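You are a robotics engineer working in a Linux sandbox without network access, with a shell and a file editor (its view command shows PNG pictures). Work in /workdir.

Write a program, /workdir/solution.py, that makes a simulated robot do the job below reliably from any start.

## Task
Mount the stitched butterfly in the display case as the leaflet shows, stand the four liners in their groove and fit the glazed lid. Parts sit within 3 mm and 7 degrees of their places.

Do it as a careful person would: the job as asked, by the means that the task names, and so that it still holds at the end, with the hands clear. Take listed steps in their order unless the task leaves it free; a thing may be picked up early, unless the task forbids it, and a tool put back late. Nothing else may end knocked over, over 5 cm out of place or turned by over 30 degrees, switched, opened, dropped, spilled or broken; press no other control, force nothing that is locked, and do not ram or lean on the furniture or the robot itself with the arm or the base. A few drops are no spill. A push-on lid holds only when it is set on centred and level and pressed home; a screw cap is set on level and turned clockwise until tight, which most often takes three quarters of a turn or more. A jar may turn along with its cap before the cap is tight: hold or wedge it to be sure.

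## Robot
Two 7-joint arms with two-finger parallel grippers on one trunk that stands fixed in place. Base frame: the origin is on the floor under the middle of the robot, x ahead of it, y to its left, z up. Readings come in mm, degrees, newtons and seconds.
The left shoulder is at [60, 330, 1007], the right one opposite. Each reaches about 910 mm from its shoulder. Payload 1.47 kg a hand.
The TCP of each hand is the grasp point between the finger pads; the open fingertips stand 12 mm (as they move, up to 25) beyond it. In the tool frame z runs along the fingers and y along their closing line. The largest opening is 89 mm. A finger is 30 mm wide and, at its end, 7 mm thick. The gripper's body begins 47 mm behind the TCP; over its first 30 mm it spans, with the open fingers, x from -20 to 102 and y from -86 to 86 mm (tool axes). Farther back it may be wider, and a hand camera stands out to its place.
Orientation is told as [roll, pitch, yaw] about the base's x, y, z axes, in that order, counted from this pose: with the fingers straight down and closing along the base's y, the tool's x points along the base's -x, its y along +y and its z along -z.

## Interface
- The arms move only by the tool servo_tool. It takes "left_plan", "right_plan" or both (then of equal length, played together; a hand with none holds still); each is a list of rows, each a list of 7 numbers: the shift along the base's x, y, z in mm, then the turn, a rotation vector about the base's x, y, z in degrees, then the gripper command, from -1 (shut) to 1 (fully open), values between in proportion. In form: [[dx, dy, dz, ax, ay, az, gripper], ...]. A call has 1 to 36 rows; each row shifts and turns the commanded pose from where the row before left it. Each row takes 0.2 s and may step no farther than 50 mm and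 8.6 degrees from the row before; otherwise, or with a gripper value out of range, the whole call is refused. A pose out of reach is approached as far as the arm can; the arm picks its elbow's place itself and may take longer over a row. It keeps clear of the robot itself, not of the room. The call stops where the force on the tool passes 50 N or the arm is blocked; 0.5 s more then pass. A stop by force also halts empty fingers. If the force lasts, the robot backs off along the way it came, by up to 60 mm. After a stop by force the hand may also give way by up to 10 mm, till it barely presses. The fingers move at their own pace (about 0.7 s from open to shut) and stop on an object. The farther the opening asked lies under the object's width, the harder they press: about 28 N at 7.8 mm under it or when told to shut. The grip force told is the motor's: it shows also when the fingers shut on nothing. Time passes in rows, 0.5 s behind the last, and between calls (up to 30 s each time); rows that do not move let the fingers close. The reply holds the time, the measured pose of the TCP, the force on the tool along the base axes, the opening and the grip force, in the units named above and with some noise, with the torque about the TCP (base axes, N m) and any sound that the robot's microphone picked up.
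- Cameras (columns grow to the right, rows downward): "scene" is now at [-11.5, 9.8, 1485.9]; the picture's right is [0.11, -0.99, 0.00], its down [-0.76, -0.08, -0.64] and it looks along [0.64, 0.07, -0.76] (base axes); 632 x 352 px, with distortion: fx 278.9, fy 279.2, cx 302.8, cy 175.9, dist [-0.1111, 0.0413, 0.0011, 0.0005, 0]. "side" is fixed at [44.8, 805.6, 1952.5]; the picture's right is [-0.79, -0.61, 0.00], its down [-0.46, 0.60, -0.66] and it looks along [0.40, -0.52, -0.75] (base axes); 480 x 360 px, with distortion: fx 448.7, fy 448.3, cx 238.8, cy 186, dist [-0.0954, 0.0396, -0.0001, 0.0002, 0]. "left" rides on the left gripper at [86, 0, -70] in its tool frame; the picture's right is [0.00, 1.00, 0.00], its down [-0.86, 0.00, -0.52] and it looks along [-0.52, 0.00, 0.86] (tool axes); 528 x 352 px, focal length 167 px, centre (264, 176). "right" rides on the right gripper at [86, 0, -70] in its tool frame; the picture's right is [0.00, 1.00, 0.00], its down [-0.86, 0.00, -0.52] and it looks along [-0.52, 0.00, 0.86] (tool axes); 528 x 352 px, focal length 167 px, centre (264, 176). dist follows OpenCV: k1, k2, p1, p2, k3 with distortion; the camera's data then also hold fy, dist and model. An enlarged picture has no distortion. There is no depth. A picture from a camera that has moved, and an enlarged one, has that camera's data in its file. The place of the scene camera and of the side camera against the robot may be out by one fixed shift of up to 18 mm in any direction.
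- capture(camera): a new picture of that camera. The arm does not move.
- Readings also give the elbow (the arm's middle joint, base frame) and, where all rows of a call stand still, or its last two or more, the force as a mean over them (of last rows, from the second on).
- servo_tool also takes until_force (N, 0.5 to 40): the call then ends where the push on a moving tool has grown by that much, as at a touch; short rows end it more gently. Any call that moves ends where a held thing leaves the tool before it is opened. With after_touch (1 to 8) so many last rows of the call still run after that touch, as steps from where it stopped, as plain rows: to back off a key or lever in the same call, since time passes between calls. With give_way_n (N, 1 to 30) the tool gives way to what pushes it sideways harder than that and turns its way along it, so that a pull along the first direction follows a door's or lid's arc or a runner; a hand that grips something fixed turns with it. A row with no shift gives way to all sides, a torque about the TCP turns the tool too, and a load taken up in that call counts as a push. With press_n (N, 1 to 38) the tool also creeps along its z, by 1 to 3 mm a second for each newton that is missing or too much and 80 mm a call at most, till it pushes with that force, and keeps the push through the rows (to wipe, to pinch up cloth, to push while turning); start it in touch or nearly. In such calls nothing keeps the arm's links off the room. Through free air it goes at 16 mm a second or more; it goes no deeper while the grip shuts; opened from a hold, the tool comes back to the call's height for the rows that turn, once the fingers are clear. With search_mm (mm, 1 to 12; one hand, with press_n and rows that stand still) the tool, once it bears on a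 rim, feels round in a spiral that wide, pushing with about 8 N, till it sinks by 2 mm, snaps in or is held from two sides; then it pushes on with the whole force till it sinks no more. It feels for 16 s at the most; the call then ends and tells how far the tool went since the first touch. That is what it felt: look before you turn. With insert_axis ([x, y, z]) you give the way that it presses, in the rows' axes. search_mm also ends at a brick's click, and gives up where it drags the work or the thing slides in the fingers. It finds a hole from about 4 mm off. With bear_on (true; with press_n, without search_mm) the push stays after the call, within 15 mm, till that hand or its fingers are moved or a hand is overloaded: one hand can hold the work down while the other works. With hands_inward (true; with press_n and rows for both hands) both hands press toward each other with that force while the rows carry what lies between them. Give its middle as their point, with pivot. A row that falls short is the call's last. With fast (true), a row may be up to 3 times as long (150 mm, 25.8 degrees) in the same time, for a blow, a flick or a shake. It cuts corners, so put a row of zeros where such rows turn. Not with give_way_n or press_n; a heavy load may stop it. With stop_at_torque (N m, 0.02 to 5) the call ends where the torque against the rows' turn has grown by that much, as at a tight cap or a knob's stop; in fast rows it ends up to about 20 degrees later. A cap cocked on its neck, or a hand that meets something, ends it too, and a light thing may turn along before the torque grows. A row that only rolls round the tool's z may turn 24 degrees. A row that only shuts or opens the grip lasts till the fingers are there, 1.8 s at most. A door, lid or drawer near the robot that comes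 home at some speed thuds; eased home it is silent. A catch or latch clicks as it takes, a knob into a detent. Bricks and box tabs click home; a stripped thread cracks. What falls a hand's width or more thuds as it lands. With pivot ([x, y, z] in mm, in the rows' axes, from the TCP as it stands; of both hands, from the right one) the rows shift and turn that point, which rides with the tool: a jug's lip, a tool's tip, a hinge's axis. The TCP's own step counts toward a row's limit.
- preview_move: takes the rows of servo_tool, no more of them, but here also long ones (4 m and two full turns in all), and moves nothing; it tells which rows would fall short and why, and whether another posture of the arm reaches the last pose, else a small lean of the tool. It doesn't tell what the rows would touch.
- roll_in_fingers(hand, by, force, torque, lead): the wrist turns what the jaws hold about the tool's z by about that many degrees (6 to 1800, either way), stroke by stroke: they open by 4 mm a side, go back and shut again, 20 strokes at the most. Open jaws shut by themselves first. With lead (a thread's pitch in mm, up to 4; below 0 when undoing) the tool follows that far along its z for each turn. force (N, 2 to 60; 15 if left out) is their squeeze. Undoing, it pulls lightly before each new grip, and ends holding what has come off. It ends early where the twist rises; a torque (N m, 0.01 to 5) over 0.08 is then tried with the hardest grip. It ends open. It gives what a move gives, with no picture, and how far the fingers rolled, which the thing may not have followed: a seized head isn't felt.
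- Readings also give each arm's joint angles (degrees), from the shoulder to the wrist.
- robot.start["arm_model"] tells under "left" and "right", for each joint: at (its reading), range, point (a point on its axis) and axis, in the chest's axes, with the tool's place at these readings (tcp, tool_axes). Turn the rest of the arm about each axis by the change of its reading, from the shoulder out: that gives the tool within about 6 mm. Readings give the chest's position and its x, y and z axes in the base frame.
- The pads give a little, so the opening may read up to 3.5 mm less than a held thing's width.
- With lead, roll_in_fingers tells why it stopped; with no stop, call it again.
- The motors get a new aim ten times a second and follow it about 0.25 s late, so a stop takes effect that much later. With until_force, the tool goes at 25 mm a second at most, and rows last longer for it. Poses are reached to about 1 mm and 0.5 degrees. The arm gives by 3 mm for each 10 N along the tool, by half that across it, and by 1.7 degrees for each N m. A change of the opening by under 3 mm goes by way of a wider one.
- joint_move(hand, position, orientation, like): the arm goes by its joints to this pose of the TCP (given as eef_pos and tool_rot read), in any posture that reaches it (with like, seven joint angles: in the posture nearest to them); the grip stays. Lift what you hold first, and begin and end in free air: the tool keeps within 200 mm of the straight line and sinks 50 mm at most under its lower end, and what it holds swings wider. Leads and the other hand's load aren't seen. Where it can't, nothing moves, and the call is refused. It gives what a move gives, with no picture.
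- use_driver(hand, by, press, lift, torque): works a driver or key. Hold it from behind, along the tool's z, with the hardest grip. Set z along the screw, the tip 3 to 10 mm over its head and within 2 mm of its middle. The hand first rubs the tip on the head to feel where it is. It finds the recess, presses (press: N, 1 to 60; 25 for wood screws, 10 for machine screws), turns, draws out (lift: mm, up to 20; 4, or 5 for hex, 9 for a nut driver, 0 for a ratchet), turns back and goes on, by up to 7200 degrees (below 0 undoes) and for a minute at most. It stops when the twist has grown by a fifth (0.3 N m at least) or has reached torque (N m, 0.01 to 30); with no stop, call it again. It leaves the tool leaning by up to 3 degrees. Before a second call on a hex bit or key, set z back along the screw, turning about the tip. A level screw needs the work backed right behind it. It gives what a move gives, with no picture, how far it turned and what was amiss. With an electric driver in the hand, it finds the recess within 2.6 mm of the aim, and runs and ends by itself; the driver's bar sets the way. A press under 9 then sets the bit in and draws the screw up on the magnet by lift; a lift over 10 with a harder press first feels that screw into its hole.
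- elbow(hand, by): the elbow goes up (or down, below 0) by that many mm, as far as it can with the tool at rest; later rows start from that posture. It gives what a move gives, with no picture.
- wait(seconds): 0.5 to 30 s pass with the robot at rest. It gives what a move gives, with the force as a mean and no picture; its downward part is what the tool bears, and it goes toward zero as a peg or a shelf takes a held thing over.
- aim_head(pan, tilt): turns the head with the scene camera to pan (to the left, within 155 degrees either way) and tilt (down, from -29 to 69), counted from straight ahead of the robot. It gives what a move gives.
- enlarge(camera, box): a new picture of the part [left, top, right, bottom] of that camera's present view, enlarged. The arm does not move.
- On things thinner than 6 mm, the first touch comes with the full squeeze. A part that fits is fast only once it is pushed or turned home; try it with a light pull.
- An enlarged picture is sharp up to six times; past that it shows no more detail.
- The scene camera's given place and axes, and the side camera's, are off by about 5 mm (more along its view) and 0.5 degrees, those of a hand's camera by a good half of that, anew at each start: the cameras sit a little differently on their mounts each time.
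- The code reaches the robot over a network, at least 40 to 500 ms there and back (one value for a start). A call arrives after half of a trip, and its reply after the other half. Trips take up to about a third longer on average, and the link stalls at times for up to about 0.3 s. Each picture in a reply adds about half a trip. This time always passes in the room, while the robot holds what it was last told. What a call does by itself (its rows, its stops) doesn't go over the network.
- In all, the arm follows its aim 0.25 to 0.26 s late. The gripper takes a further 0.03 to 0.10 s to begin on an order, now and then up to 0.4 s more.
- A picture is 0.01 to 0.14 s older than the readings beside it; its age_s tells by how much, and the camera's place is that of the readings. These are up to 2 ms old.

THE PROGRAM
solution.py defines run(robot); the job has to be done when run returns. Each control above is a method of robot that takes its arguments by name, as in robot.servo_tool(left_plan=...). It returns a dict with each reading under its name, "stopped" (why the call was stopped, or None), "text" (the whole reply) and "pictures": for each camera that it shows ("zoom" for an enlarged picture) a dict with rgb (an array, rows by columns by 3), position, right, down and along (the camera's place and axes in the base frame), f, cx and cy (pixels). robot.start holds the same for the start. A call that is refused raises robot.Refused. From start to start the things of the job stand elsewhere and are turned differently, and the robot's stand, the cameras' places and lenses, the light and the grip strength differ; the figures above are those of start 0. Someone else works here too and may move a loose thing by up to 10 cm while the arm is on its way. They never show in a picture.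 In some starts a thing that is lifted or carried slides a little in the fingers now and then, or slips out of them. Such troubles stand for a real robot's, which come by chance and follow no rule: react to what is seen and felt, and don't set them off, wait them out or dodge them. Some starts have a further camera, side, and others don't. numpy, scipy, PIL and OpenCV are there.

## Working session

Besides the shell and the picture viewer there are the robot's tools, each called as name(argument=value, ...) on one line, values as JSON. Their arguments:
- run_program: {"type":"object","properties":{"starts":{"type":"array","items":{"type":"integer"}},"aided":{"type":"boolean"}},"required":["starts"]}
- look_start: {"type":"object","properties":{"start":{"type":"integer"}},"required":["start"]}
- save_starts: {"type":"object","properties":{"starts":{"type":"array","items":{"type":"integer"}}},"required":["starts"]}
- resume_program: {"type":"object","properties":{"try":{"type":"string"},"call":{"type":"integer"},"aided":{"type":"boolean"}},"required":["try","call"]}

Start 0 reads:
time_s: 0.0
left_eef_pos: [331.2, 624.8, 1045.3]
left_tool_rot: [0.0, 0.0, 0.0]
left_wrist_force: [0.1, 0.5, -0.4]
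left_moment: [0.01, 0.01, -0.03]
left_width: 89.0
left_gripper_force: 0.1
left_joint angles: [-55.8, -15.4, 7.4, 119.9, 2.0, 75.4, 130.8]
left_elbow: [49.8, 302.0, 1303.7]
right_eef_pos: [445.9, -123.6, 1026.6]
right_tool_rot: [0.0, 0.0, 0.0]
right_wrist_force: [0.2, 0.2, 0.9]
right_moment: [0.01, 0.01, 0.0]
right_width: 88.8
right_gripper_force: 0.0
right_joint angles: [42.5, -8.1, -13.5, 115.7, -2.0, 72.2, -150.2]
right_elbow: [74.7, -334.6, 1302.7]
chest position: [-0.0, 0.0, 1007.1]
chest axes: [[1.0, 0.0, 0.0], [0.0, 1.0, 0.0], [0.0, 0.0, 1.0]]
head pan, tilt: [6.2, 49.9]
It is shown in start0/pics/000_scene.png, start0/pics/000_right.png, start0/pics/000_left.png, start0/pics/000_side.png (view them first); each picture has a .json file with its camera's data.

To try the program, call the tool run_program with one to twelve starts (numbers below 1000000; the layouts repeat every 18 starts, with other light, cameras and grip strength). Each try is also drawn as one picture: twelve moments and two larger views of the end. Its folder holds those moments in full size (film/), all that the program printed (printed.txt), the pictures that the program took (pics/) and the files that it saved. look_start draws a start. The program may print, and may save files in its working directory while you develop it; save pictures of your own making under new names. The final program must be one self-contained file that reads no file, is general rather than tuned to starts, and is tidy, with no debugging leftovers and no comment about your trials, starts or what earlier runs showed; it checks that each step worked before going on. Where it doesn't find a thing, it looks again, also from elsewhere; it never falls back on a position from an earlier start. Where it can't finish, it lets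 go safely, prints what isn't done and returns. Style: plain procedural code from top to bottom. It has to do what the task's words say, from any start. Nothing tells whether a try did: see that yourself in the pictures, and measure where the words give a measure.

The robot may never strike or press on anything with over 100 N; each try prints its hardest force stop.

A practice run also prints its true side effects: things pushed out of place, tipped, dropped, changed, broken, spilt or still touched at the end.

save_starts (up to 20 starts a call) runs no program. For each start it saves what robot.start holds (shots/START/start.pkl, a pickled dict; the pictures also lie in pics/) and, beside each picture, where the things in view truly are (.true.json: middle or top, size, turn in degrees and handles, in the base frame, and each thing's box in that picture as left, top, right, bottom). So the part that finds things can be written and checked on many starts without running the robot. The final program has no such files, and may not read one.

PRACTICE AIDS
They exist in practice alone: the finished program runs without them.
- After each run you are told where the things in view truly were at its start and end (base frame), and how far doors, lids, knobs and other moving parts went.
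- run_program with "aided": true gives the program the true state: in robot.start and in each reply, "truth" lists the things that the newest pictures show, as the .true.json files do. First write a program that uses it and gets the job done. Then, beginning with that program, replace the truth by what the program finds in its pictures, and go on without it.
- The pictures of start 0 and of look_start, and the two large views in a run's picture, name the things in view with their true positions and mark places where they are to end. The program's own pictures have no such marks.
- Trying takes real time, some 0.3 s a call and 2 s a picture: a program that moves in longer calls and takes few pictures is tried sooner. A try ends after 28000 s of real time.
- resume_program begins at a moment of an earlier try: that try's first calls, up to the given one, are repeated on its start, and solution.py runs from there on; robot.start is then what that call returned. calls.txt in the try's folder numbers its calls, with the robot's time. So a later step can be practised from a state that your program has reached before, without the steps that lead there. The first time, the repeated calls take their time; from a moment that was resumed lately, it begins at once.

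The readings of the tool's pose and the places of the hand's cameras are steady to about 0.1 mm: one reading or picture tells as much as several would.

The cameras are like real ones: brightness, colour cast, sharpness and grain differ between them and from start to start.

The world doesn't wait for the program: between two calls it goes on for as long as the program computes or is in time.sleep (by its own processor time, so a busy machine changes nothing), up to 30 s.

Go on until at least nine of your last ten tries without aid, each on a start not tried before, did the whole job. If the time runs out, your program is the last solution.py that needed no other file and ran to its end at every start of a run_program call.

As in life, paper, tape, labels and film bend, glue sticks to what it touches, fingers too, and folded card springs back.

```bash
cd /workdir; ls -laR . | head -50; cat start0/pics/*.json; nproc; free -g; python3 -c "import cv2, scipy, numpy; print(cv2.__version__, scipy.__version__, numpy.__version__)"
```

```text
.:
total 16
drwxr-xr-x  4 agent agent 4096 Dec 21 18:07 .
drwxr-xr-x 22 root  root  4096 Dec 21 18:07 ..
drwxr-xr-x  2 agent agent 4096 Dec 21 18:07 pics
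drwxr-xr-x  3 agent agent 4096 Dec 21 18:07 start0

./pics:
total 8
drwxr-xr-x 2 agent agent 4096 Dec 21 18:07 .
drwxr-xr-x 4 agent agent 4096 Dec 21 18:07 ..

./start0:
total 12
drwxr-xr-x 3 agent agent 4096 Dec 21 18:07 .
drwxr-xr-x 4 agent agent 4096 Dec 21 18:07 ..
drwxr-xr-x 2 agent agent 4096 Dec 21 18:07 pics

./start0/pics:
total 1048
drwxr-xr-x 2 agent agent   4096 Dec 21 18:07 .
drwxr-xr-x 3 agent agent   4096 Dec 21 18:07 ..
-rw-r--r-- 1 agent agent    191 Jan  1  1970 000_left.json
-rw-r--r-- 1 agent agent 236476 Jan  1  1970 000_left.png
-rw-r--r-- 1 agent agent    191 Jan  1  1970 000_right.json
-rw-r--r-- 1 agent agent 240690 Jan  1  1970 000_right.png
-rw-r--r-- 1 agent agent    269 Jan  1  1970 000_scene.json
-rw-r--r-- 1 agent agent 297353 Jan  1  1970 000_scene.png
-rw-r--r-- 1 agent agent    274 Jan  1  1970 000_side.json
-rw-r--r-- 1 agent agent 267476 Jan  1  1970 000_side.png
{"position": [245.9, 624.1, 1114.5], "right": [-0.001, 1.0, 0.0007], "down": [0.8555, 0.0005, 0.5178], "along": [0.5178, 0.001, -0.8555], "f": 167.2, "cx": 264.0, "cy": 176.0, "age_s": 0.044}{"position": [360.3, -123.8, 1096.2], "right": [-0.0011, 1.0, 0.0], "down": [0.8555, 0.0009, 0.5178], "along": [0.5178, 0.0005, -0.8555], "f": 167.2, "cx": 264.0, "cy": 176.0, "age_s": 0.042}{"position": [-11.5, 9.8, 1485.9], "right": [0.1074, -0.9942, 0.0], "down": [-0.76, -0.0821, -0.6447], "along": [0.641, 0.0693, -0.7644], "f": 278.9, "cx": 302.8, "cy": 175.9, "fy": 279.2, "dist": [-0.1111, 0.0413, 0.0011, 0.0005, 0], "model": "radial", "age_s": 0.039}{"position": [44.8, 805.6, 1952.5], "right": [-0.7938, -0.6082, 0.0], "down": [-0.4567, 0.5961, -0.6603], "along": [0.4016, -0.5242, -0.751], "f": 448.7, "cx": 238.8, "cy": 186.0, "fy": 448.3, "dist": [-0.0954, 0.0396, -0.0001, 0.0002, 0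], "model": "radial", "age_s": 0.026}2
               total        used        free      shared  buff/cache   available
Mem:               3           0           3           0           0           3
Swap:              0           0           0
4.12.0 1.16.1 2.3.5
```

View /workdir/start0/pics/000_scene.png

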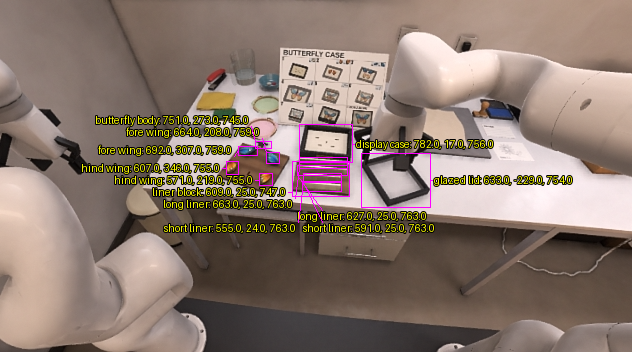

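View /workdir/start0/pics/000_right.png

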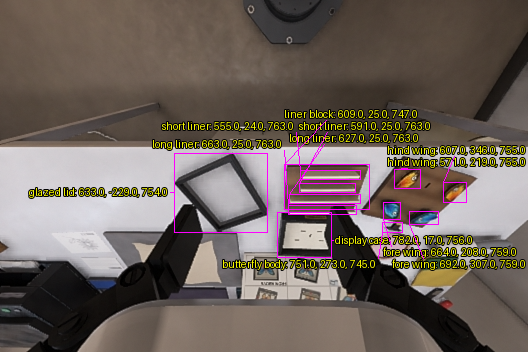

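View /workdir/start0/pics/000_left.png

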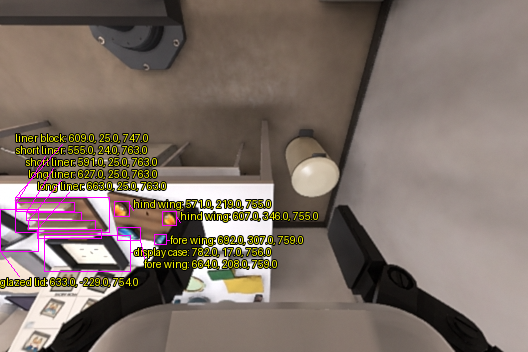

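View /workdir/start0/pics/000_side.png

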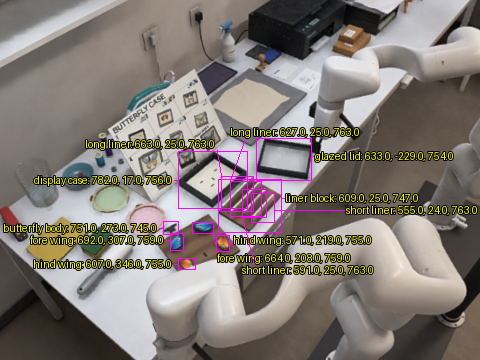

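save_starts(starts=[0,1,2,3,4,5,6,7,8,9,10,11,12,13,14,15,16,17])

```text
shots/0: start.pkl, pics/000_scene.true.json, pics/000_right.true.json, pics/000_left.true.json, pics/000_side.true.json
shots/1: start.pkl, pics/000_scene.true.json, pics/000_right.true.json, pics/000_left.true.json, pics/000_side.true.json
shots/2: start.pkl, pics/000_scene.true.json, pics/000_right.true.json, pics/000_left.true.json, pics/000_side.true.json
shots/3: start.pkl, pics/000_scene.true.json, pics/000_right.true.json, pics/000_left.true.json, pics/000_side.true.json
shots/4: start.pkl, pics/000_scene.true.json, pics/000_right.true.json, pics/000_left.true.json, pics/000_side.true.json
shots/5: start.pkl, pics/000_scene.true.json, pics/000_right.true.json, pics/000_left.true.json, pics/000_side.true.json
shots/6: start.pkl, pics/000_scene.true.json, pics/000_right.true.json, pics/000_left.true.json, pics/000_side.true.json
shots/7: start.pkl, pics/000_scene.true.json, pics/000_right.true.json, pics/000_left.true.json, pics/000_side.true.json
shots/8: start.pkl, pics/000_scene.true.json, pics/000_right.true.json, pics/000_left.true.json, pics/000_side.true.json
shots/9: start.pkl, pics/000_scene.true.json, pics/000_right.true.json, pics/000_left.true.json, pics/000_side.true.json
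shots/10: start.pkl, pics/000_scene.true.json, pics/000_right.true.json, pics/000_left.true.json, pics/000_side.true.json
shots/11: start.pkl, pics/000_scene.true.json, pics/000_right.true.json, pics/000_left.true.json, pics/000_side.true.json
shots/12: start.pkl, pics/000_scene.true.json, pics/000_right.true.json, pics/000_left.true.json, pics/000_side.true.json
shots/13: start.pkl, pics/000_scene.true.json, pics/000_right.true.json, pics/000_left.true.json, pics/000_side.true.json
shots/14: start.pkl, pics/000_scene.true.json, pics/000_right.true.json, pics/000_left.true.json, pics/000_side.true.json
shots/15: start.pkl, pics/000_scene.true.json, pics/000_right.true.json, pics/000_left.true.json, pics/000_side.true.json
shots/16: start.pkl, pics/000_scene.true.json, pics/000_right.true.json, pics/000_left.true.json, pics/000_side.true.json
shots/17: start.pkl, pics/000_scene.true.json, pics/000_right.true.json, pics/000_left.true.json, pics/000_side.true.json
```

```bash
cd /workdir; ls -R shots | head -40; cat shots/0/pics/*scene.true.json
```

```text
shots:
0
1
10
11
12
13
14
15
16
17
2
3
4
5
6
7
8
9

shots/0:
pics
start.pkl

shots/0/pics:
000_left.json
000_left.png
000_left.true.json
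000_right.json
000_right.png
000_right.true.json
000_scene.json
000_scene.png
000_scene.true.json
000_side.json
000_side.png
000_side.true.json

shots/1:
pics
{"time_s": 0.0, "things": [{"name": "display case", "centre": [782.0, 17.0, 756.0], "size": [190.0, 160.0, 32.0], "yaw": -92.0, "tilt": 0, "foot_top_z": [740.0, 772.0], "box": [299, 124, 352, 162]}, {"name": "hind wing", "centre": [571.0, 219.0, 755.0], "size": [38.0, 57.0, 19.0], "yaw": -106.0, "tilt": 0, "foot_top_z": [746.0, 765.0], "box": [259, 173, 272, 185]}, {"name": "fore wing", "centre": [664.0, 208.0, 759.0], "size": [60.0, 48.0, 26.0], "yaw": -106.0, "tilt": 0, "foot_top_z": [746.0, 772.0], "box": [266, 152, 279, 163]}, {"name": "hind wing", "centre": [607.0, 346.0, 755.0], "size": [38.0, 57.0, 19.0], "yaw": -106.0, "tilt": 0, "foot_top_z": [746.0, 765.0], "box": [226, 161, 238, 174]}, {"name": "fore wing", "centre": [692.0, 307.0, 759.0], "size": [60.0, 48.0, 26.0], "yaw": -106.0, "tilt": 0, "foot_top_z": [746.0, 772.0], "box": [238, 146, 257, 155]}, {"name": "butterfly body", "centre": [751.0, 273.0, 745.0], "size": [10.0, 54.0, 34.0], "yaw": 165.0, "tilt": 87, "foot_top_z": [739.0, 751.0], "box": [255, 141, 271, 148]}, {"name": "long liner", "centre": [663.0, 25.0, 763.0], "size": [169.0, 6.0, 37.0], "yaw": -90.0, "tilt": 0, "foot_top_z": [745.0, 782.0], "box": [299, 157, 347, 168]}, {"name": "long liner", "centre": [627.0, 25.0, 763.0], "size": [169.0, 6.0, 37.0], "yaw": -90.0, "tilt": 0, "foot_top_z": [745.0, 782.0], "box": [297, 165, 347, 175]}, {"name": "short liner", "centre": [591.0, 25.0, 763.0], "size": [126.0, 6.0, 37.0], "yaw": -90.0, "tilt": 0, "foot_top_z": [745.0, 782.0], "box": [303, 173, 341, 182]}, {"name": "short liner", "centre": [555.0, 24.0, 763.0], "size": [126.0, 6.0, 37.0], "yaw":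 -90.0, "tilt": 0, "foot_top_z": [745.0, 782.0], "box": [302, 181, 341, 191]}, {"name": "glazed lid", "centre": [633.0, -229.0, 754.0], "size": [190.0, 160.0, 28.0], "yaw": -155.0, "tilt": 0, "foot_top_z": [740.0, 768.0], "box": [361, 153, 430, 207]}, {"name": "liner block", "centre": [609.0, 25.0, 747.0], "size": [190.0, 132.0, 14.0], "yaw": -90.0, "tilt": 0, "foot_top_z": [740.0, 754.0], "box": [292, 161, 349, 196]}]}
```

```bash
cd /workdir; cat > show_truth.py <<'E'
import pickle, json, glob
for s in range(18):
    st=pickle.load(open(f'shots/{s}/start.pkl','rb'))
    if s==0:
        for k,v in st.items():
            if k!='pictures': print(k, v)
    th={}
    for f in glob.glob(f'shots/{s}/pics/*.true.json'):
        for t in json.load(open(f))['things']:
            th[(t['name'],tuple(t['centre']))]=t
    print('---',s, list(st['pictures']), st['left_eef_pos'], st['right_eef_pos'], st['chest position'] if 'chest position' in st else '')
    for k in sorted(th):
        t=th[k]; print('   ',t['name'],t['centre'],t['size'],t['yaw'],t['tilt'],t['foot_top_z'])
E
python3 show_truth.py
```

```text
stopped None
text time_s: 0.0
left_eef_pos: [331.2, 624.8, 1045.3]
left_tool_rot: [0.0, 0.0, 0.0]
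left_wrist_force: [0.1, 0.5, -0.4]
left_moment: [0.01, 0.01, -0.03]
left_width: 89.0
left_gripper_force: 0.1
left_joint angles: [-55.8, -15.4, 7.4, 119.9, 2.0, 75.4, 130.8]
left_elbow: [49.8, 302.0, 1303.7]
right_eef_pos: [445.9, -123.6, 1026.6]
right_tool_rot: [0.0, 0.0, 0.0]
right_wrist_force: [0.2, 0.2, 0.9]
right_moment: [0.01, 0.01, 0.0]
right_width: 88.8
right_gripper_force: 0.0
right_joint angles: [42.5, -8.1, -13.5, 115.7, -2.0, 72.2, -150.2]
right_elbow: [74.7, -334.6, 1302.7]
chest position: [-0.0, 0.0, 1007.1]
chest axes: [[1.0, 0.0, 0.0], [0.0, 1.0, 0.0], [0.0, 0.0, 1.0]]
head pan, tilt: [6.2, 49.9]
time_s 0.0
left_eef_pos [331.2, 624.8, 1045.3]
left_tool_rot [0.0, 0.0, 0.0]
left_wrist_force [0.1, 0.5, -0.4]
left_moment [0.01, 0.01, -0.03]
left_width 89.0
left_gripper_force 0.1
left_joint angles [-55.8, -15.4, 7.4, 119.9, 2.0, 75.4, 130.8]
left_elbow [49.8, 302.0, 1303.7]
right_eef_pos [445.9, -123.6, 1026.6]
right_tool_rot [0.0, 0.0, 0.0]
right_wrist_force [0.2, 0.2, 0.9]
right_moment [0.01, 0.01, 0.0]
right_width 88.8
right_gripper_force 0.0
right_joint angles [42.5, -8.1, -13.5, 115.7, -2.0, 72.2, -150.2]
right_elbow [74.7, -334.6, 1302.7]
chest position [-0.0, 0.0, 1007.1]
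chest axes [[1.0, 0.0, 0.0], [0.0, 1.0, 0.0], [0.0, 0.0, 1.0]]
head pan, tilt [6.2, 49.9]
arm_model {'left': {'at': [-55.83, -15.41, 7.43, 119.87, 2.03, 75.42, 130.82], 'range': [[-175.0, 175.0], [-116.0, 118.0], [-175.0, 175.0], [-3.0, 181.0], [-175.0, 175.0], [-95.0, 178.0], [-175.0, 175.0]], 'point': [[60.0, 330.0, 0.0], [60.0, 330.0, 0.0], [16.3, 265.6, 282.5], [50.1, 303.3, 296.3], [281.6, 567.1, 285.0], [281.6, 567.1, 285.0], [331.3, 624.6, 188.0]], 'axis': [[0.0, 0.0, -1.0], [-0.8274, 0.5616, 0.0], [0.1492, 0.2198, -0.9641], [-0.7505, 0.66, 0.0344], [-0.6326, -0.7324, 0.2517], [-0.7568, 0.6537, 0.0001], [0.0, -0.0001, 1.0]], 'slides': [False, False, False, False, False, False, False], 'tcp': [331.3, 624.6, 38.2], 'tool_axes': [[-1.0, 0.0001, 0.0], [0.0001, 1.0, 0.0001], [0.0, 0.0001, -1.0]]}, 'right': {'at': [42.51, -8.09, -13.45, 115.69, -1.98, 72.19, -150.21], 'range': [[-175.0, 175.0], [-116.0, 118.0], [-175.0, 175.0], [-3.0, 181.0], [-175.0, 175.0], [-95.0, 178.0], [-175.0, 175.0]], 'point': [[60.0, -330.0, 0.0], [60.0, -330.0, 0.0], [29.6, -357.9, 290.1], [75.1, -332.7, 297.3], [380.0, -161.2, 266.3], [380.0, -161.2, 266.3], [446.0, -123.5, 169.3]], 'axis': [[0.0, 0.0, 1.0], [-0.6757, 0.7372, 0.0], [-0.1038, -0.0951, 0.99], [-0.4874, 0.8725, 0.0327], [0.8263, 0.4731, -0.3058], [-0.4969, 0.8678, -0.0002], [0.0002, -0.0001, -1.0]], 'slides': [False, False, False, False, False, False, False], 'tcp': [446.0, -123.5, 19.5], 'tool_axes': [[-1.0, -0.0001, -0.0002], [-0.0001, 1.0, -0.0001], [0.0002, -0.0001, -1.0]]}}
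--- 0 ['scene', 'right', 'left', 'side'] [331.2, 624.8, 1045.3] [445.9, -123.6, 1026.6] [-0.0, 0.0, 1007.1]
    butterfly body [751.0, 273.0, 745.0] [10.0, 54.0, 34.0] 165.0 87 [739.0, 751.0]
    display case [782.0, 17.0, 756.0] [190.0, 160.0, 32.0] -92.0 0 [740.0, 772.0]
    fore wing [664.0, 208.0, 759.0] [60.0, 48.0, 26.0] -106.0 0 [746.0, 772.0]
    fore wing [692.0, 307.0, 759.0] [60.0, 48.0, 26.0] -106.0 0 [746.0, 772.0]
    glazed lid [633.0, -229.0, 754.0] [190.0, 160.0, 28.0] -155.0 0 [740.0, 768.0]
    hind wing [571.0, 219.0, 755.0] [38.0, 57.0, 19.0] -106.0 0 [746.0, 765.0]
    hind wing [607.0, 346.0, 755.0] [38.0, 57.0, 19.0] -106.0 0 [746.0, 765.0]
    liner block [609.0, 25.0, 747.0] [190.0, 132.0, 14.0] -90.0 0 [740.0, 754.0]
    long liner [627.0, 25.0, 763.0] [169.0, 6.0, 37.0] -90.0 0 [745.0, 782.0]
    long liner [663.0, 25.0, 763.0] [169.0, 6.0, 37.0] -90.0 0 [745.0, 782.0]
    short liner [555.0, 24.0, 763.0] [126.0, 6.0, 37.0] -90.0 0 [745.0, 782.0]
    short liner [591.0, 25.0, 763.0] [126.0, 6.0, 37.0] -90.0 0 [745.0, 782.0]
--- 1 ['scene', 'right', 'left', 'side'] [441.3, 138.7, 1006.1] [367.4, -135.9, 1082.6] [0.0, -0.1, 1007.0]
    butterfly body [547.0, 217.0, 763.0] [10.0, 54.0, 34.0] -94.0 0 [746.0, 780.0]
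    display case [737.0, -51.0, 756.0] [190.0, 160.0, 32.0] -89.0 0 [740.0, 772.0]
    fore wing [633.0, 160.0, 759.0] [60.0, 48.0, 26.0] -94.0 0 [746.0, 772.0]
    fore wing [639.0, 262.0, 759.0] [60.0, 48.0, 26.0] -94.0 0 [746.0, 772.0]
    glazed lid [617.0, -308.0, 754.0] [190.0, 160.0, 28.0] 100.0 0 [740.0, 768.0]
    hind wing [540.0, 151.0, 755.0] [38.0, 57.0, 19.0] -94.0 0 [746.0, 765.0]
    hind wing [548.0, 283.0, 755.0] [38.0, 57.0, 19.0] -94.0 0 [746.0, 765.0]
    liner block [559.0, -69.0, 747.0] [190.0, 132.0, 14.0] -90.0 0 [740.0, 754.0]
    long liner [577.0, -69.0, 763.0] [169.0, 6.0, 37.0] -90.0 0 [745.0, 782.0]
    long liner [613.0, -69.0, 763.0] [169.0, 6.0, 37.0] -90.0 0 [745.0, 782.0]
    short liner [505.0, -69.0, 763.0] [126.0, 6.0, 37.0] -90.0 0 [745.0, 782.0]
    short liner [541.0, -69.0, 763.0] [126.0, 6.0, 37.0] -90.0 0 [745.0, 782.0]
    wing board [590.0, 214.0, 747.0] [200.0, 180.0, 14.0] -94.0 0 [740.0, 754.0]
--- 2 ['scene', 'right', 'left', 'side'] [450.0, 108.5, 995.4] [478.3, -256.8, 1006.1] [0.1, 0.2, 1007.0]
    butterfly body [657.0, 99.0, 757.0] [10.0, 54.0, 34.0] 146.0 0 [740.0, 774.0]
    display case [676.0, -83.0, 756.0] [190.0, 160.0, 32.0] -91.0 0 [740.0, 772.0]
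    embroidery hoop [754.0, 188.0, 744.0] [140.0, 132.0, 8.0] -20.0 0 [740.0, 748.0]
    fore wing [563.0, 115.0, 759.0] [60.0, 48.0, 26.0] -92.0 0 [746.0, 772.0]
    fore wing [566.0, 217.0, 759.0] [60.0, 48.0, 26.0] -92.0 0 [746.0, 772.0]
    glazed lid [576.0, -390.0, 754.0] [190.0, 160.0, 28.0] -93.0 0 [740.0, 768.0]
    hind wing [475.0, 235.0, 755.0] [38.0, 57.0, 19.0] -92.0 0 [746.0, 765.0]
    hind wing [662.0, 185.0, 750.0] [38.0, 57.0, 19.0] 25.0 0 [740.0, 759.0]
    liner block [508.0, -85.0, 747.0] [190.0, 132.0, 14.0] -90.0 0 [740.0, 754.0]
    lint roller [710.0, 410.0, 766.0] [217.0, 51.0, 51.0] -85.0 0 [740.0, 791.0]
    long liner [526.0, -85.0, 763.0] [169.0, 6.0, 37.0] -90.0 0 [745.0, 782.0]
    long liner [562.0, -85.0, 763.0] [169.0, 6.0, 37.0] -90.0 0 [745.0, 782.0]
    short liner [454.0, -85.0, 763.0] [126.0, 6.0, 37.0] -90.0 0 [745.0, 782.0]
    short liner [490.0, -85.0, 763.0] [126.0, 6.0, 37.0] -90.0 0 [745.0, 782.0]
    wing board [519.0, 167.0, 747.0] [200.0, 180.0, 14.0] -92.0 0 [740.0, 754.0]
--- 3 ['scene', 'right', 'left', 'side'] [426.8, 179.0, 1032.2] [415.4, -203.8, 1018.6] [0.1, 0.1, 1007.0]
    butterfly body [534.0, 188.0, 763.0] [10.0, 54.0, 34.0] -83.0 0 [746.0, 780.0]
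    display case [731.0, -27.0, 756.0] [190.0, 160.0, 32.0] -90.0 0 [740.0, 772.0]
    fore wing [616.0, 249.0, 759.0] [60.0, 48.0, 26.0] -83.0 0 [746.0, 772.0]
    fore wing [628.0, 148.0, 759.0] [60.0, 48.0, 26.0] -83.0 0 [746.0, 772.0]
    glazed lid [599.0, -339.0, 754.0] [190.0, 160.0, 28.0] -109.0 0 [740.0, 768.0]
    hind wing [523.0, 254.0, 755.0] [38.0, 57.0, 19.0] -83.0 0 [746.0, 765.0]
    hind wing [538.0, 122.0, 755.0] [38.0, 57.0, 19.0] -83.0 0 [746.0, 765.0]
    liner block [554.0, -43.0, 747.0] [190.0, 132.0, 14.0] -97.0 0 [740.0, 754.0]
    long liner [572.0, -46.0, 763.0] [169.0, 6.0, 37.0] -97.0 0 [745.0, 782.0]
    long liner [608.0, -50.0, 763.0] [169.0, 6.0, 37.0] -97.0 0 [745.0, 782.0]
    short liner [501.0, -36.0, 763.0] [126.0, 6.0, 37.0] -97.0 0 [745.0, 782.0]
    short liner [536.0, -41.0, 763.0] [126.0, 6.0, 37.0] -97.0 0 [745.0, 782.0]
    wing board [576.0, 193.0, 747.0] [200.0, 180.0, 14.0] -83.0 0 [740.0, 754.0]
--- 4 ['scene', 'right', 'left', 'side'] [425.5, 182.1, 1035.3] [588.7, -264.2, 987.1] [-0.1, -0.1, 1007.0]
    butterfly body [500.0, 199.0, 763.0] [10.0, 54.0, 34.0] -95.0 0 [746.0, 780.0]
    butterfly leaflet [880.0, -35.0, 873.0] [420.0, 193.0, 265.0] -90.0 0 [740.0, 1005.0]
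    display case [672.0, -53.0, 756.0] [190.0, 160.0, 32.0] -88.0 0 [740.0, 772.0]
    fore wing [593.0, 242.0, 759.0] [60.0, 48.0, 26.0] -95.0 0 [746.0, 772.0]
    fore wing [656.0, 137.0, 753.0] [60.0, 48.0, 26.0] 168.0 0 [740.0, 767.0]
    glazed lid [562.0, -374.0, 754.0] [190.0, 160.0, 28.0] -97.0 0 [740.0, 768.0]
    hind wing [491.0, 133.0, 755.0] [38.0, 57.0, 19.0] -95.0 0 [746.0, 765.0]
    hind wing [503.0, 265.0, 755.0] [38.0, 57.0, 19.0] -95.0 0 [746.0, 765.0]Traceback (most recent call last):
  File "/workdir/show_truth.py", line 13, in <module>
    t=th[k]; print('   ',t['name'],t['centre'],t['size'],t['yaw'],t['tilt'],t['foot_top_z'])
                                               ~^^^^^^^^
KeyError: 'size'
```

```bash
cd /workdir; cat > show_truth.py <<'E'
import pickle, json, glob
for s in range(4,18):
    st=pickle.load(open(f'shots/{s}/start.pkl','rb'))
    th={}
    for f in glob.glob(f'shots/{s}/pics/*.true.json'):
        for t in json.load(open(f))['things']:
            th[(t['name'],tuple(t.get('centre',[])))]=t
    print('---',s, list(st['pictures']), st['left_eef_pos'], st['right_eef_pos'], st['head pan, tilt'])
    for k in sorted(th):
        t=th[k]
        if 'liner' in t['name'] and 'block' not in t['name']: continue
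        if 'size' in t: print('   ',t['name'],[int(x) for x in t['centre']],t['yaw'],t['tilt'])
        else: print(t)
E
python3 show_truth.py
```

```text
--- 4 ['scene', 'right', 'left', 'side'] [425.5, 182.1, 1035.3] [588.7, -264.2, 987.1] [-6.2, 50.6]
    butterfly body [500, 199, 763] -95.0 0
    butterfly leaflet [880, -35, 873] -90.0 0
    display case [672, -53, 756] -88.0 0
    fore wing [593, 242, 759] -95.0 0
    fore wing [656, 137, 753] 168.0 0
    glazed lid [562, -374, 754] -97.0 0
    hind wing [491, 133, 755] -95.0 0
    hind wing [503, 265, 755] -95.0 0
{'name': 'linen square', 'centre': [843.0, -473.0, 753.0], 'corners': [[960.0, -598.0, 753.0], [954.0, -342.0, 759.0], [709.0, -340.0, 753.0], [717.0, -597.0, 759.0]], 'top_z': 759.0, 'box': [0, 223, 119, 273]}
    liner block [508, -35, 747] -90.0 0
    wing board [543, 195, 747] -95.0 0
    wool pressing mat [840, -470, 746] -90.0 0
--- 5 ['scene', 'right', 'left', 'side'] [431.1, 168.3, 1044.1] [421.2, -191.6, 1054.4] [-6.2, 53.0]
    butterfly body [417, 144, 763] -88.0 0
    display case [623, -95, 756] -90.0 0
    embroidery hoop [704, 188, 744] -20.0 0
    fore wing [504, 198, 759] -88.0 0
    fore wing [507, 96, 759] -88.0 0
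    glazed lid [476, -320, 754] -17.0 0
    hind wing [412, 210, 755] -88.0 0
    hind wing [416, 78, 755] -88.0 0
    liner block [457, -78, 747] -92.0 0
    lint roller [660, 410, 766] -85.0 0
    wing board [460, 145, 747] -88.0 0
--- 6 ['scene', 'right', 'left', 'side'] [481.2, 308.9, 1025.9] [445.2, -126.9, 1012.7] [1.2, 53.1]
    butterfly body [430, 286, 763] -86.0 0
    display case [637, 65, 756] -90.0 0
    embroidery hoop [704, 338, 744] -20.0 0
    fore wing [514, 344, 759] -86.0 0
    fore wing [614, 254, 753] 91.0 0
    glazed lid [490, -260, 754] -41.0 0
    hind wing [422, 351, 755] -86.0 0
    hind wing [432, 220, 755] -86.0 0
    liner block [473, 39, 747] -90.0 0
    lint roller [660, 560, 766] -85.0 0
{'name': 'sponge', 'centre': [750.0, 510.0, 756.0], 'corners': [[786.0, 470.0, 743.0], [774.0, 558.0, 743.0], [714.0, 550.0, 757.0], [727.0, 461.0, 769.0]], 'top_z': 772.0, 'box': [315, 209, 353, 234]}
    wing board [473, 289, 747] -86.0 0
--- 7 ['scene', 'right', 'left', 'side'] [422.9, 187.7, 1056.8] [450.3, -106.7, 993.1] [3.2, 54.1]
    butterfly body [435, 240, 763] -81.0 0
    butterfly leaflet [830, 15, 873] -90.0 0
    display case [631, 4, 756] -94.0 0
    embroidery hoop [704, 288, 744] -20.0 0
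    fore wing [515, 304, 759] -81.0 0
    fore wing [619, 234, 753] -148.0 0
    glazed lid [507, -248, 754] 104.0 0
    hind wing [421, 304, 755] -81.0 0
    hind wing [441, 174, 755] -81.0 0
    liner block [458, 15, 747] -90.0 0
    wing board [477, 246, 747] -81.0 0
--- 8 ['scene', 'right', 'left', 'side'] [392.3, 245.6, 1069.6] [445.2, -126.2, 1048.4] [-1.6, 50.9]
    butterfly body [516, 286, 763] -90.0 0
    display case [680, -1, 756] -87.0 0
    fore wing [605, 235, 759] -90.0 0
    fore wing [605, 337, 759] -90.0 0
    glazed lid [539, -251, 754] -111.0 0
    hind wing [512, 220, 755] -90.0 0
    hind wing [513, 352, 755] -90.0 0
    liner block [504, 4, 747] -90.0 0
    wing board [559, 286, 747] -90.0 0
--- 9 ['scene', 'right', 'left', 'side'] [430.7, 169.6, 1007.9] [529.9, -272.4, 982.3] [-11.0, 54.6]
    butterfly body [454, 207, 763] -91.0 0
    display case [625, -63, 756] -88.0 0
    embroidery hoop [704, 238, 744] -20.0 0
    fore wing [544, 256, 759] -91.0 0
    fore wing [612, 134, 753] 3.0 0
    glazed lid [467, -296, 754] -93.0 0
    hind wing [449, 141, 755] -91.0 0
    hind wing [452, 273, 755] -91.0 0
{'name': 'linen square', 'centre': [793.0, -473.0, 753.0], 'corners': [[910.0, -598.0, 753.0], [904.0, -342.0, 759.0], [659.0, -340.0, 753.0], [667.0, -597.0, 759.0]], 'top_z': 759.0, 'box': [0, 214, 108, 271]}
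    liner block [456, -36, 747] -89.0 0
    wing board [497, 206, 747] -91.0 0
    wool pressing mat [790, -470, 746] -90.0 0
--- 10 ['scene', 'right', 'left', 'side'] [434.1, 311.1, 1001.2] [441.8, -137.8, 1005.3] [4.0, 50.1]
    butterfly body [667, 278, 757] -174.0 0
    display case [672, 67, 756] -91.0 0
    embroidery hoop [754, 338, 744] -20.0 0
    fore wing [576, 250, 759] -96.0 0
    fore wing [586, 352, 759] -96.0 0
    glazed lid [547, -166, 754] 99.0 0
    hind wing [483, 244, 755] -96.0 0
    hind wing [496, 376, 755] -96.0 0
    liner block [508, 65, 747] -90.0 0
    lint roller [710, 560, 766] -85.0 0
    wing board [536, 306, 747] -96.0 0
--- 11 ['scene', 'right', 'left', 'side'] [446.8, 671.9, 997.8] [429.5, -172.5, 996.9] [-1.6, 46.9]
    butterfly body [602, 205, 763] -90.0 0
    display case [778, -49, 756] -90.0 0
    fore wing [691, 256, 759] -90.0 0
    fore wing [755, 143, 753] -119.0 0
    glazed lid [639, -360, 754] -97.0 0
    hind wing [599, 139, 755] -90.0 0
    hind wing [599, 271, 755] -90.0 0
    liner block [608, -35, 747] -90.0 0
--- 12 ['scene', 'right', 'left', 'side'] [435.3, 157.6, 999.6] [406.3, -221.7, 1071.2] [-3.9, 53.5]
    butterfly body [441, 201, 763] -91.0 0
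    display case [637, -35, 756] -90.0 0
    embroidery hoop [704, 238, 744] -20.0 0
    fore wing [530, 251, 759] -91.0 0
    fore wing [619, 128, 753] 163.0 0
    glazed lid [472, -268, 754] -157.0 0
    hind wing [436, 135, 755] -91.0 0
    hind wing [438, 267, 755] -91.0 0
    liner block [454, -28, 747] -95.0 0
    lint roller [660, 460, 766] -85.0 0
    wing board [484, 200, 747] -91.0 0
--- 13 ['scene', 'right', 'left', 'side'] [456.6, 660.6, 1065.3] [427.8, -176.4, 1055.9] [-5.5, 46.5]
    butterfly body [576, 40, 757] 69.0 0
    display case [783, -65, 756] -90.0 0
    fore wing [673, 236, 759] -80.0 0
    fore wing [690, 135, 759] -80.0 0
    glazed lid [647, -336, 754] 77.0 0
    hind wing [580, 234, 755] -80.0 0
    hind wing [602, 104, 755] -80.0 0
    liner block [608, -85, 747] -90.0 0
--- 14 ['scene', 'right', 'left', 'side'] [413.7, 207.4, 1043.9] [441.9, -138.3, 996.4] [8.7, 50.9]
    butterfly body [547, 309, 763] -91.0 0
    display case [725, 82, 756] -90.0 0
    fore wing [637, 360, 759] -91.0 0
    fore wing [716, 261, 753] 0.0 0
    glazed lid [594, -196, 754] -102.0 0
    hind wing [543, 243, 755] -91.0 0
    hind wing [545, 375, 755] -91.0 0
    liner block [558, 65, 747] -90.0 0
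    wing board [590, 309, 747] -91.0 0
--- 15 ['scene', 'right', 'left', 'side'] [460.8, 445.4, 1041.4] [503.8, -32.0, 987.2] [6.1, 54.2]
    butterfly body [567, 305, 757] 53.0 0
    butterfly leaflet [780, 117, 873] -90.0 0
    display case [572, 121, 756] -88.0 0
    embroidery hoop [654, 389, 744] -20.0 0
    fore wing [470, 394, 759] -88.0 0
    fore wing [473, 292, 759] -88.0 0
    glazed lid [476, -174, 754] 88.0 0
    hind wing [378, 407, 755] -88.0 0
    hind wing [381, 275, 755] -88.0 0
    liner block [406, 113, 747] -90.0 0
    lint roller [610, 610, 766] -85.0 0
    wing board [426, 342, 747] -88.0 0
--- 16 ['scene', 'right', 'left', 'side'] [403.1, 227.6, 1079.2] [445.0, -127.1, 1005.5] [0.5, 50.3]
    butterfly body [490, 275, 763] -92.0 0
    display case [678, 19, 756] -91.0 0
    fore wing [581, 322, 759] -92.0 0
    fore wing [666, 169, 753] -27.0 0
    glazed lid [559, -323, 754] -178.0 0
    hind wing [484, 209, 755] -92.0 0
    hind wing [490, 341, 755] -92.0 0
    liner block [507, -46, 747] -93.0 0
    wing board [533, 273, 747] -92.0 0
--- 17 ['scene', 'right', 'left', 'side'] [421.6, 190.4, 1031.8] [426.9, -179.0, 1007.7] [5.0, 56.7]
    butterfly body [567, 249, 757] -130.0 0
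    butterfly leaflet [780, 15, 873] -90.0 0
    display case [580, 3, 756] -92.0 0
    embroidery hoop [654, 288, 744] -20.0 0
    fore wing [476, 312, 759] -86.0 0
    fore wing [483, 210, 759] -86.0 0
    glazed lid [440, -256, 754] 51.0 0
    hind wing [383, 321, 755] -86.0 0
    hind wing [392, 189, 755] -86.0 0
    liner block [412, 18, 747] -88.0 0
    lint roller [610, 510, 766] -85.0 0
    wing board [434, 258, 747] -86.0 0
```

```bash
cd /workdir; python3 -c "
import cv2, numpy as np
for g in range(3):
    ims=[cv2.imread(f'shots/{s}/pics/000_scene.png') for s in range(g*6,g*6+6)]
    print([i.shape for i in ims])
    m=np.vstack([np.hstack(ims[0:2]),np.hstack(ims[2:4]),np.hstack(ims[4:6])])
    cv2.imwrite(f'pics/mont{g}.png',m)
"
```

```text
[(352, 632, 3), (352, 632, 3), (352, 632, 3), (352, 632, 3), (352, 632, 3), (352, 632, 3)]
[(352, 632, 3), (352, 632, 3), (352, 632, 3), (352, 632, 3), (352, 632, 3), (352, 632, 3)]
[(352, 632, 3), (352, 632, 3), (352, 632, 3), (352, 632, 3), (352, 632, 3), (352, 632, 3)]
```

View /workdir/pics/mont0.png

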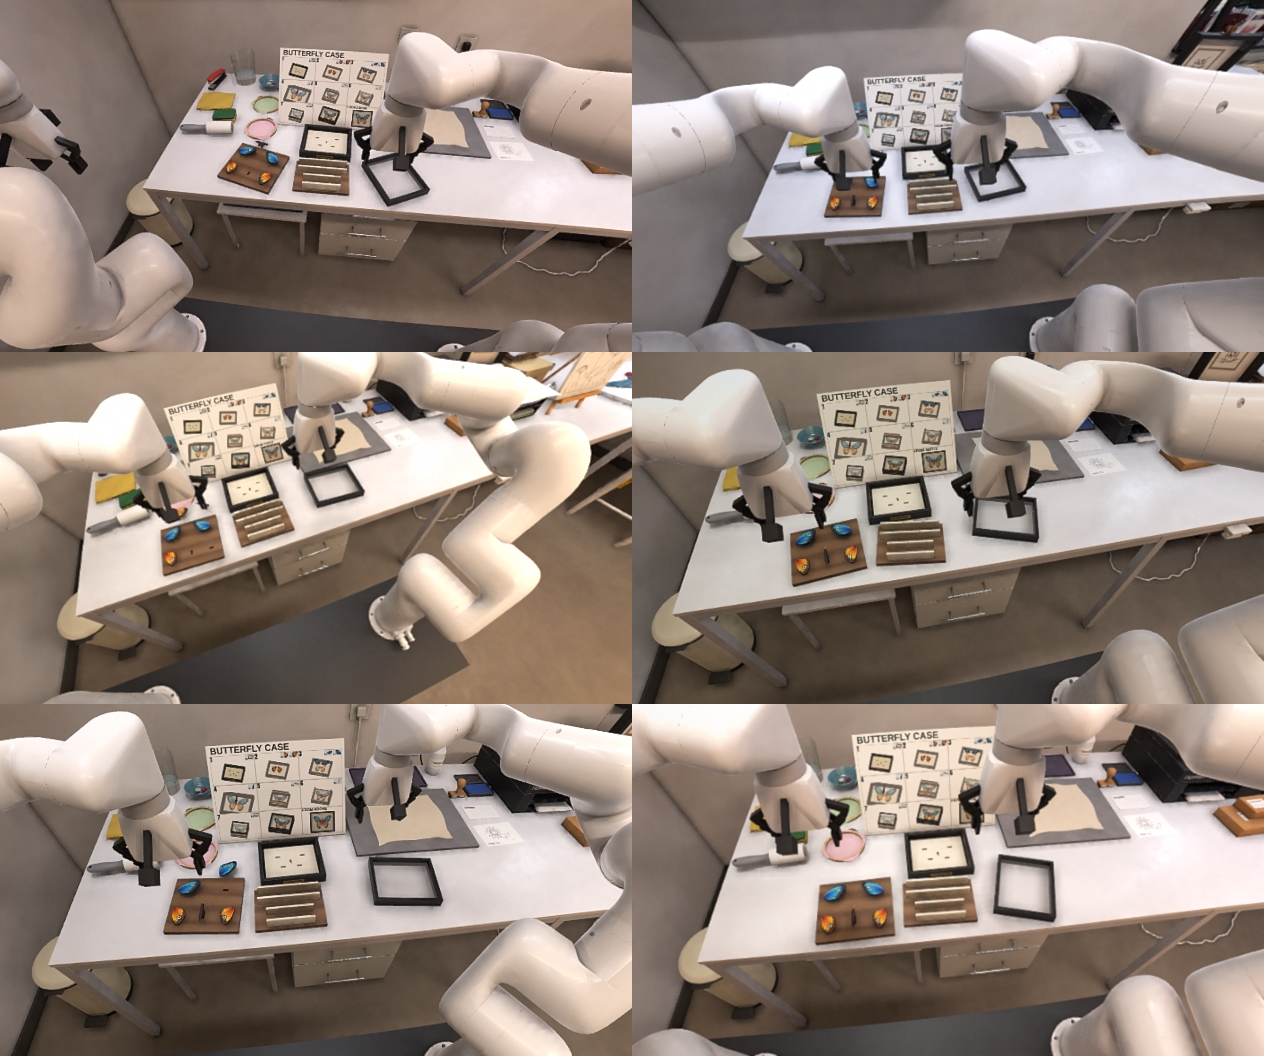

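```bash
cd /workdir; cat > solution.py <<'E'
import numpy as np, cv2
def save(name, pic):
    cv2.imwrite(name+'.png', pic['rgb'][:,:,::-1])
def run(robot):
    r=robot.enlarge(camera='scene', box=[275,30,405,140])
    print(r['text'])
    print({k:v for k,v in r['pictures']['zoom'].items() if k!='rgb'}, r['pictures']['zoom']['rgb'].shape)
    r=robot.enlarge(camera='scene', box=[215,125,305,195])
    r=robot.enlarge(camera='scene', box=[280,120,370,200])
    r=robot.enlarge(camera='scene', box=[350,140,440,210])
E
```

```text
(no output)
```

run_program(starts=[8], aided=true)

```text
start 8: the program ran to its end; ended at 1 s after 4 calls; force stops 0; side effects: none; picture: runs/002_start8/film.png
truly, at the start (base frame, mm): display case middle [680.0, -1.0, 756.0], turned -87.0 degrees; hind wing middle [512.0, 220.0, 755.0], turned -90.0 degrees; fore wing middle [605.0, 235.0, 759.0], turned -90.0 degrees; hind wing middle [513.0, 352.0, 755.0], turned -90.0 degrees; fore wing middle [605.0, 337.0, 759.0], turned -90.0 degrees; butterfly body middle [516.0, 286.0, 763.0], turned -90.0 degrees; long liner middle [558.0, 4.0, 763.0], turned -90.0 degrees; long liner middle [522.0, 4.0, 763.0], turned -90.0 degrees; short liner middle [486.0, 4.0, 763.0], turned -90.0 degrees; short liner middle [450.0, 4.0, 763.0], turned -90.0 degrees; glazed lid middle [539.0, -251.0, 754.0], turned -111.0 degrees; liner block middle [504.0, 4.0, 747.0], turned -90.0 degrees; wing board middle [559.0, 286.0, 747.0], turned -90.0 degrees
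truly, at the end (base frame, mm): display case middle [680.0, -1.0, 756.0], turned -87.0 degrees; hind wing middle [512.0, 220.0, 755.0], turned -90.0 degrees; fore wing middle [605.0, 235.0, 759.0], turned -90.0 degrees; hind wing middle [513.0, 352.0, 755.0], turned -90.0 degrees; fore wing middle [605.0, 337.0, 759.0], turned -90.0 degrees; butterfly body middle [516.0, 286.0, 763.0], turned -90.0 degrees; long liner middle [558.0, 4.0, 763.0], turned -90.0 degrees; long liner middle [522.0, 4.0, 763.0], turned -90.0 degrees; short liner middle [486.0, 4.0, 763.0], turned -90.0 degrees; short liner middle [450.0, 4.0, 763.0], turned -90.0 degrees; glazed lid middle [539.0, -251.0, 754.0], turned -111.0 degrees; liner block middle [504.0, 4.0, 747.0], turned -90.0 degrees; wing board middle [559.0, 286.0, 747.0], turned -90.0 degrees
3.00 times; it has an f, cx and cy of its own
{'position': array([ -12.2,   -2.6, 1484.3]), 'right': array([-0.0284, -0.9996,  0.    ]), 'down': array([-0.7754,  0.022 , -0.6311]), 'along': array([ 0.6308, -0.0179, -0.7757]), 'f': 783.7, 'cx': 198.5, 'cy': 459.1, 'age_s': 0.018} (351, 632, 3)
```

```bash
cd /workdir; ls -R runs | head -40; cat runs/002_start8/printed.txt; cat runs/002_start8/calls.txt
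```

```text
runs:
002_start8

runs/002_start8:
calls.txt
film
film.png
pics
printed.txt
solution.py

runs/002_start8/film:
00_0s.png
01_0s.png
02_0s.png
03_0s.png
04_0s.png
05_0s.png
06_1s.png
07_1s.png
08_1s.png
09_1s.png
10_1s.png
11_1s.png

runs/002_start8/pics:
000_left.json
000_left.png
000_right.json
000_right.png
000_scene.json
000_scene.png
000_side.json
000_side.png
001_zoom.json
001_zoom.png
002_zoom.json
002_zoom.png
003_zoom.json
003_zoom.png
3.00 times; it has an f, cx and cy of its own
{'position': array([ -12.2,   -2.6, 1484.3]), 'right': array([-0.0284, -0.9996,  0.    ]), 'down': array([-0.7754,  0.022 , -0.6311]), 'along': array([ 0.6308, -0.0179, -0.7757]), 'f': 783.7, 'cx': 198.5, 'cy': 459.1, 'age_s': 0.018} (351, 632, 3)
1 0.1 s enlarge
2 0.5 s enlarge
3 0.8 s enlarge
4 1.2 s enlarge
```

View /workdir/runs/002_start8/film.png

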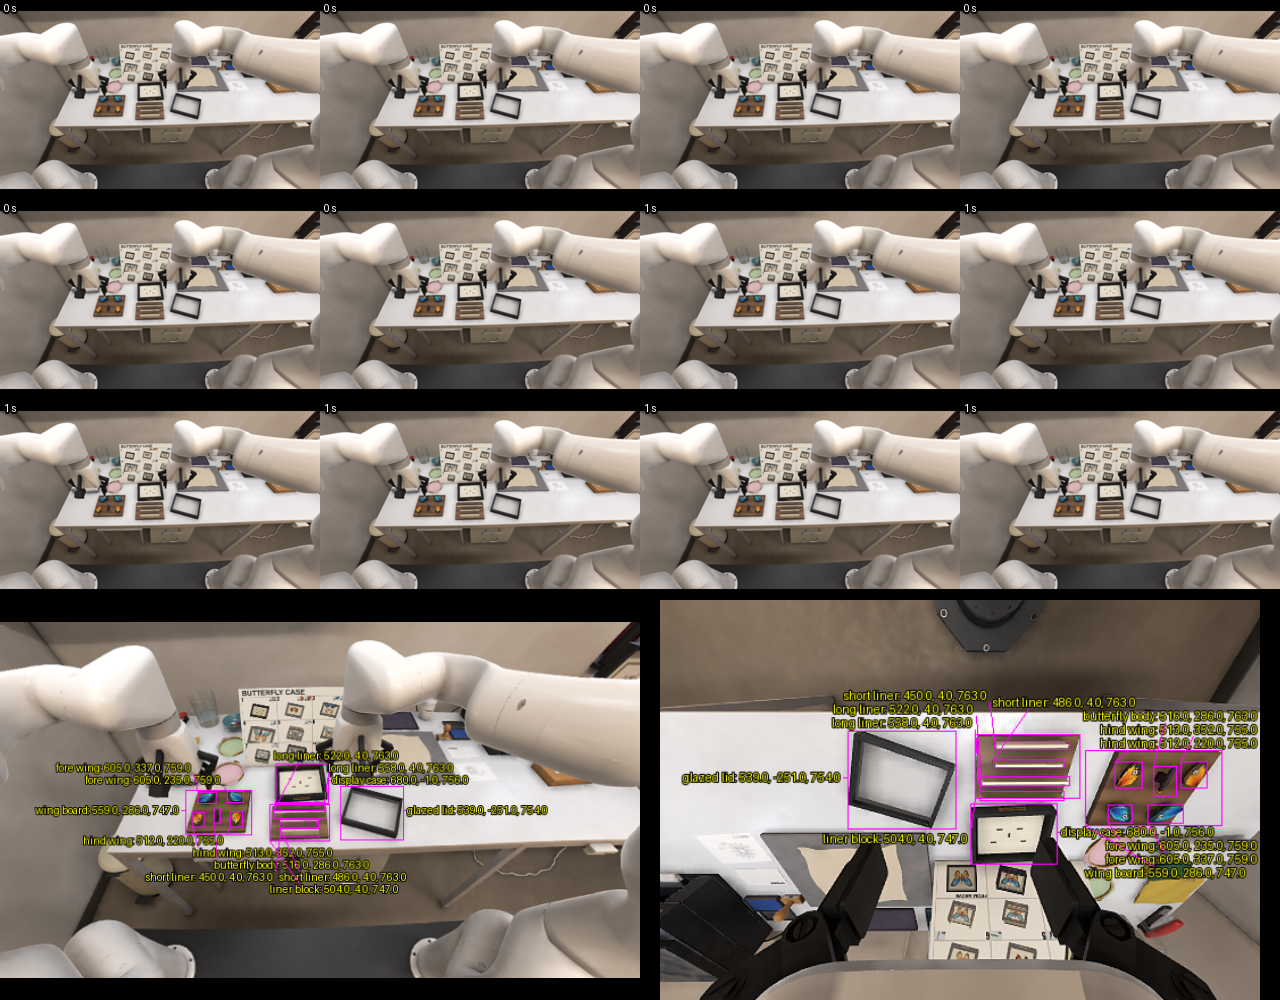

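```bash
cd /workdir; cat > solution.py <<'E'
import numpy as np, cv2, pickle
def save(name, pic):
    cv2.imwrite(name+'.png', pic['rgb'][:,:,::-1])
    pickle.dump(pic, open(name+'.pkl','wb'))
def proj(pic,P):
    d=np.array(P,float)-pic['position']
    z=d@pic['along']; x=d@pic['right']/z; y=d@pic['down']/z
    k=pic.get('dist',[0]*5); r2=x*x+y*y; s=1+k[0]*r2+k[1]*r2*r2
    return np.array([pic['cx']+pic['f']*x*s, pic['cy']+pic.get('fy',pic['f'])*y*s])
def run(robot):
    s=robot.start
    dl=np.array([330,520,1050])-s['left_eef_pos']; dr=np.array([330,-520,1050])-s['right_eef_pos']
    n=12
    r=robot.servo_tool(left_plan=[[*(dl/n),0,0,0,1]]*n, right_plan=[[*(dr/n),0,0,0,1]]*n)
    print(r['text']); print(r.keys(), r['pictures'].keys())
    r=robot.capture(camera='scene'); pic=r['pictures']['scene']; save('scene',pic)
    print(r['truth'])
    def zoom(name,P,w):
        c=proj(pic,P); h=w*352/632
        r=robot.enlarge(camera='scene', box=[int(c[0]-w/2),int(c[1]-h/2),int(c[0]+w/2),int(c[1]+h/2)])
        print(name, r['text']); save(name, r['pictures']['zoom'])
    zoom('leaf',[780,15,873],250)
    for i,(x,z) in enumerate([(835,950),(790,870),(740,790)]):
        for j,y in enumerate([100,-70]):
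            zoom(f'leaf{i}{j}',[x,y,z],105)
    for t in r['truth']:
        if t['name'] in('display case','wing board','liner block','glazed lid','butterfly body'):
            zoom(t['name'].replace(' ','_'),t['centre'],130)
E
```

```text
(no output)
```

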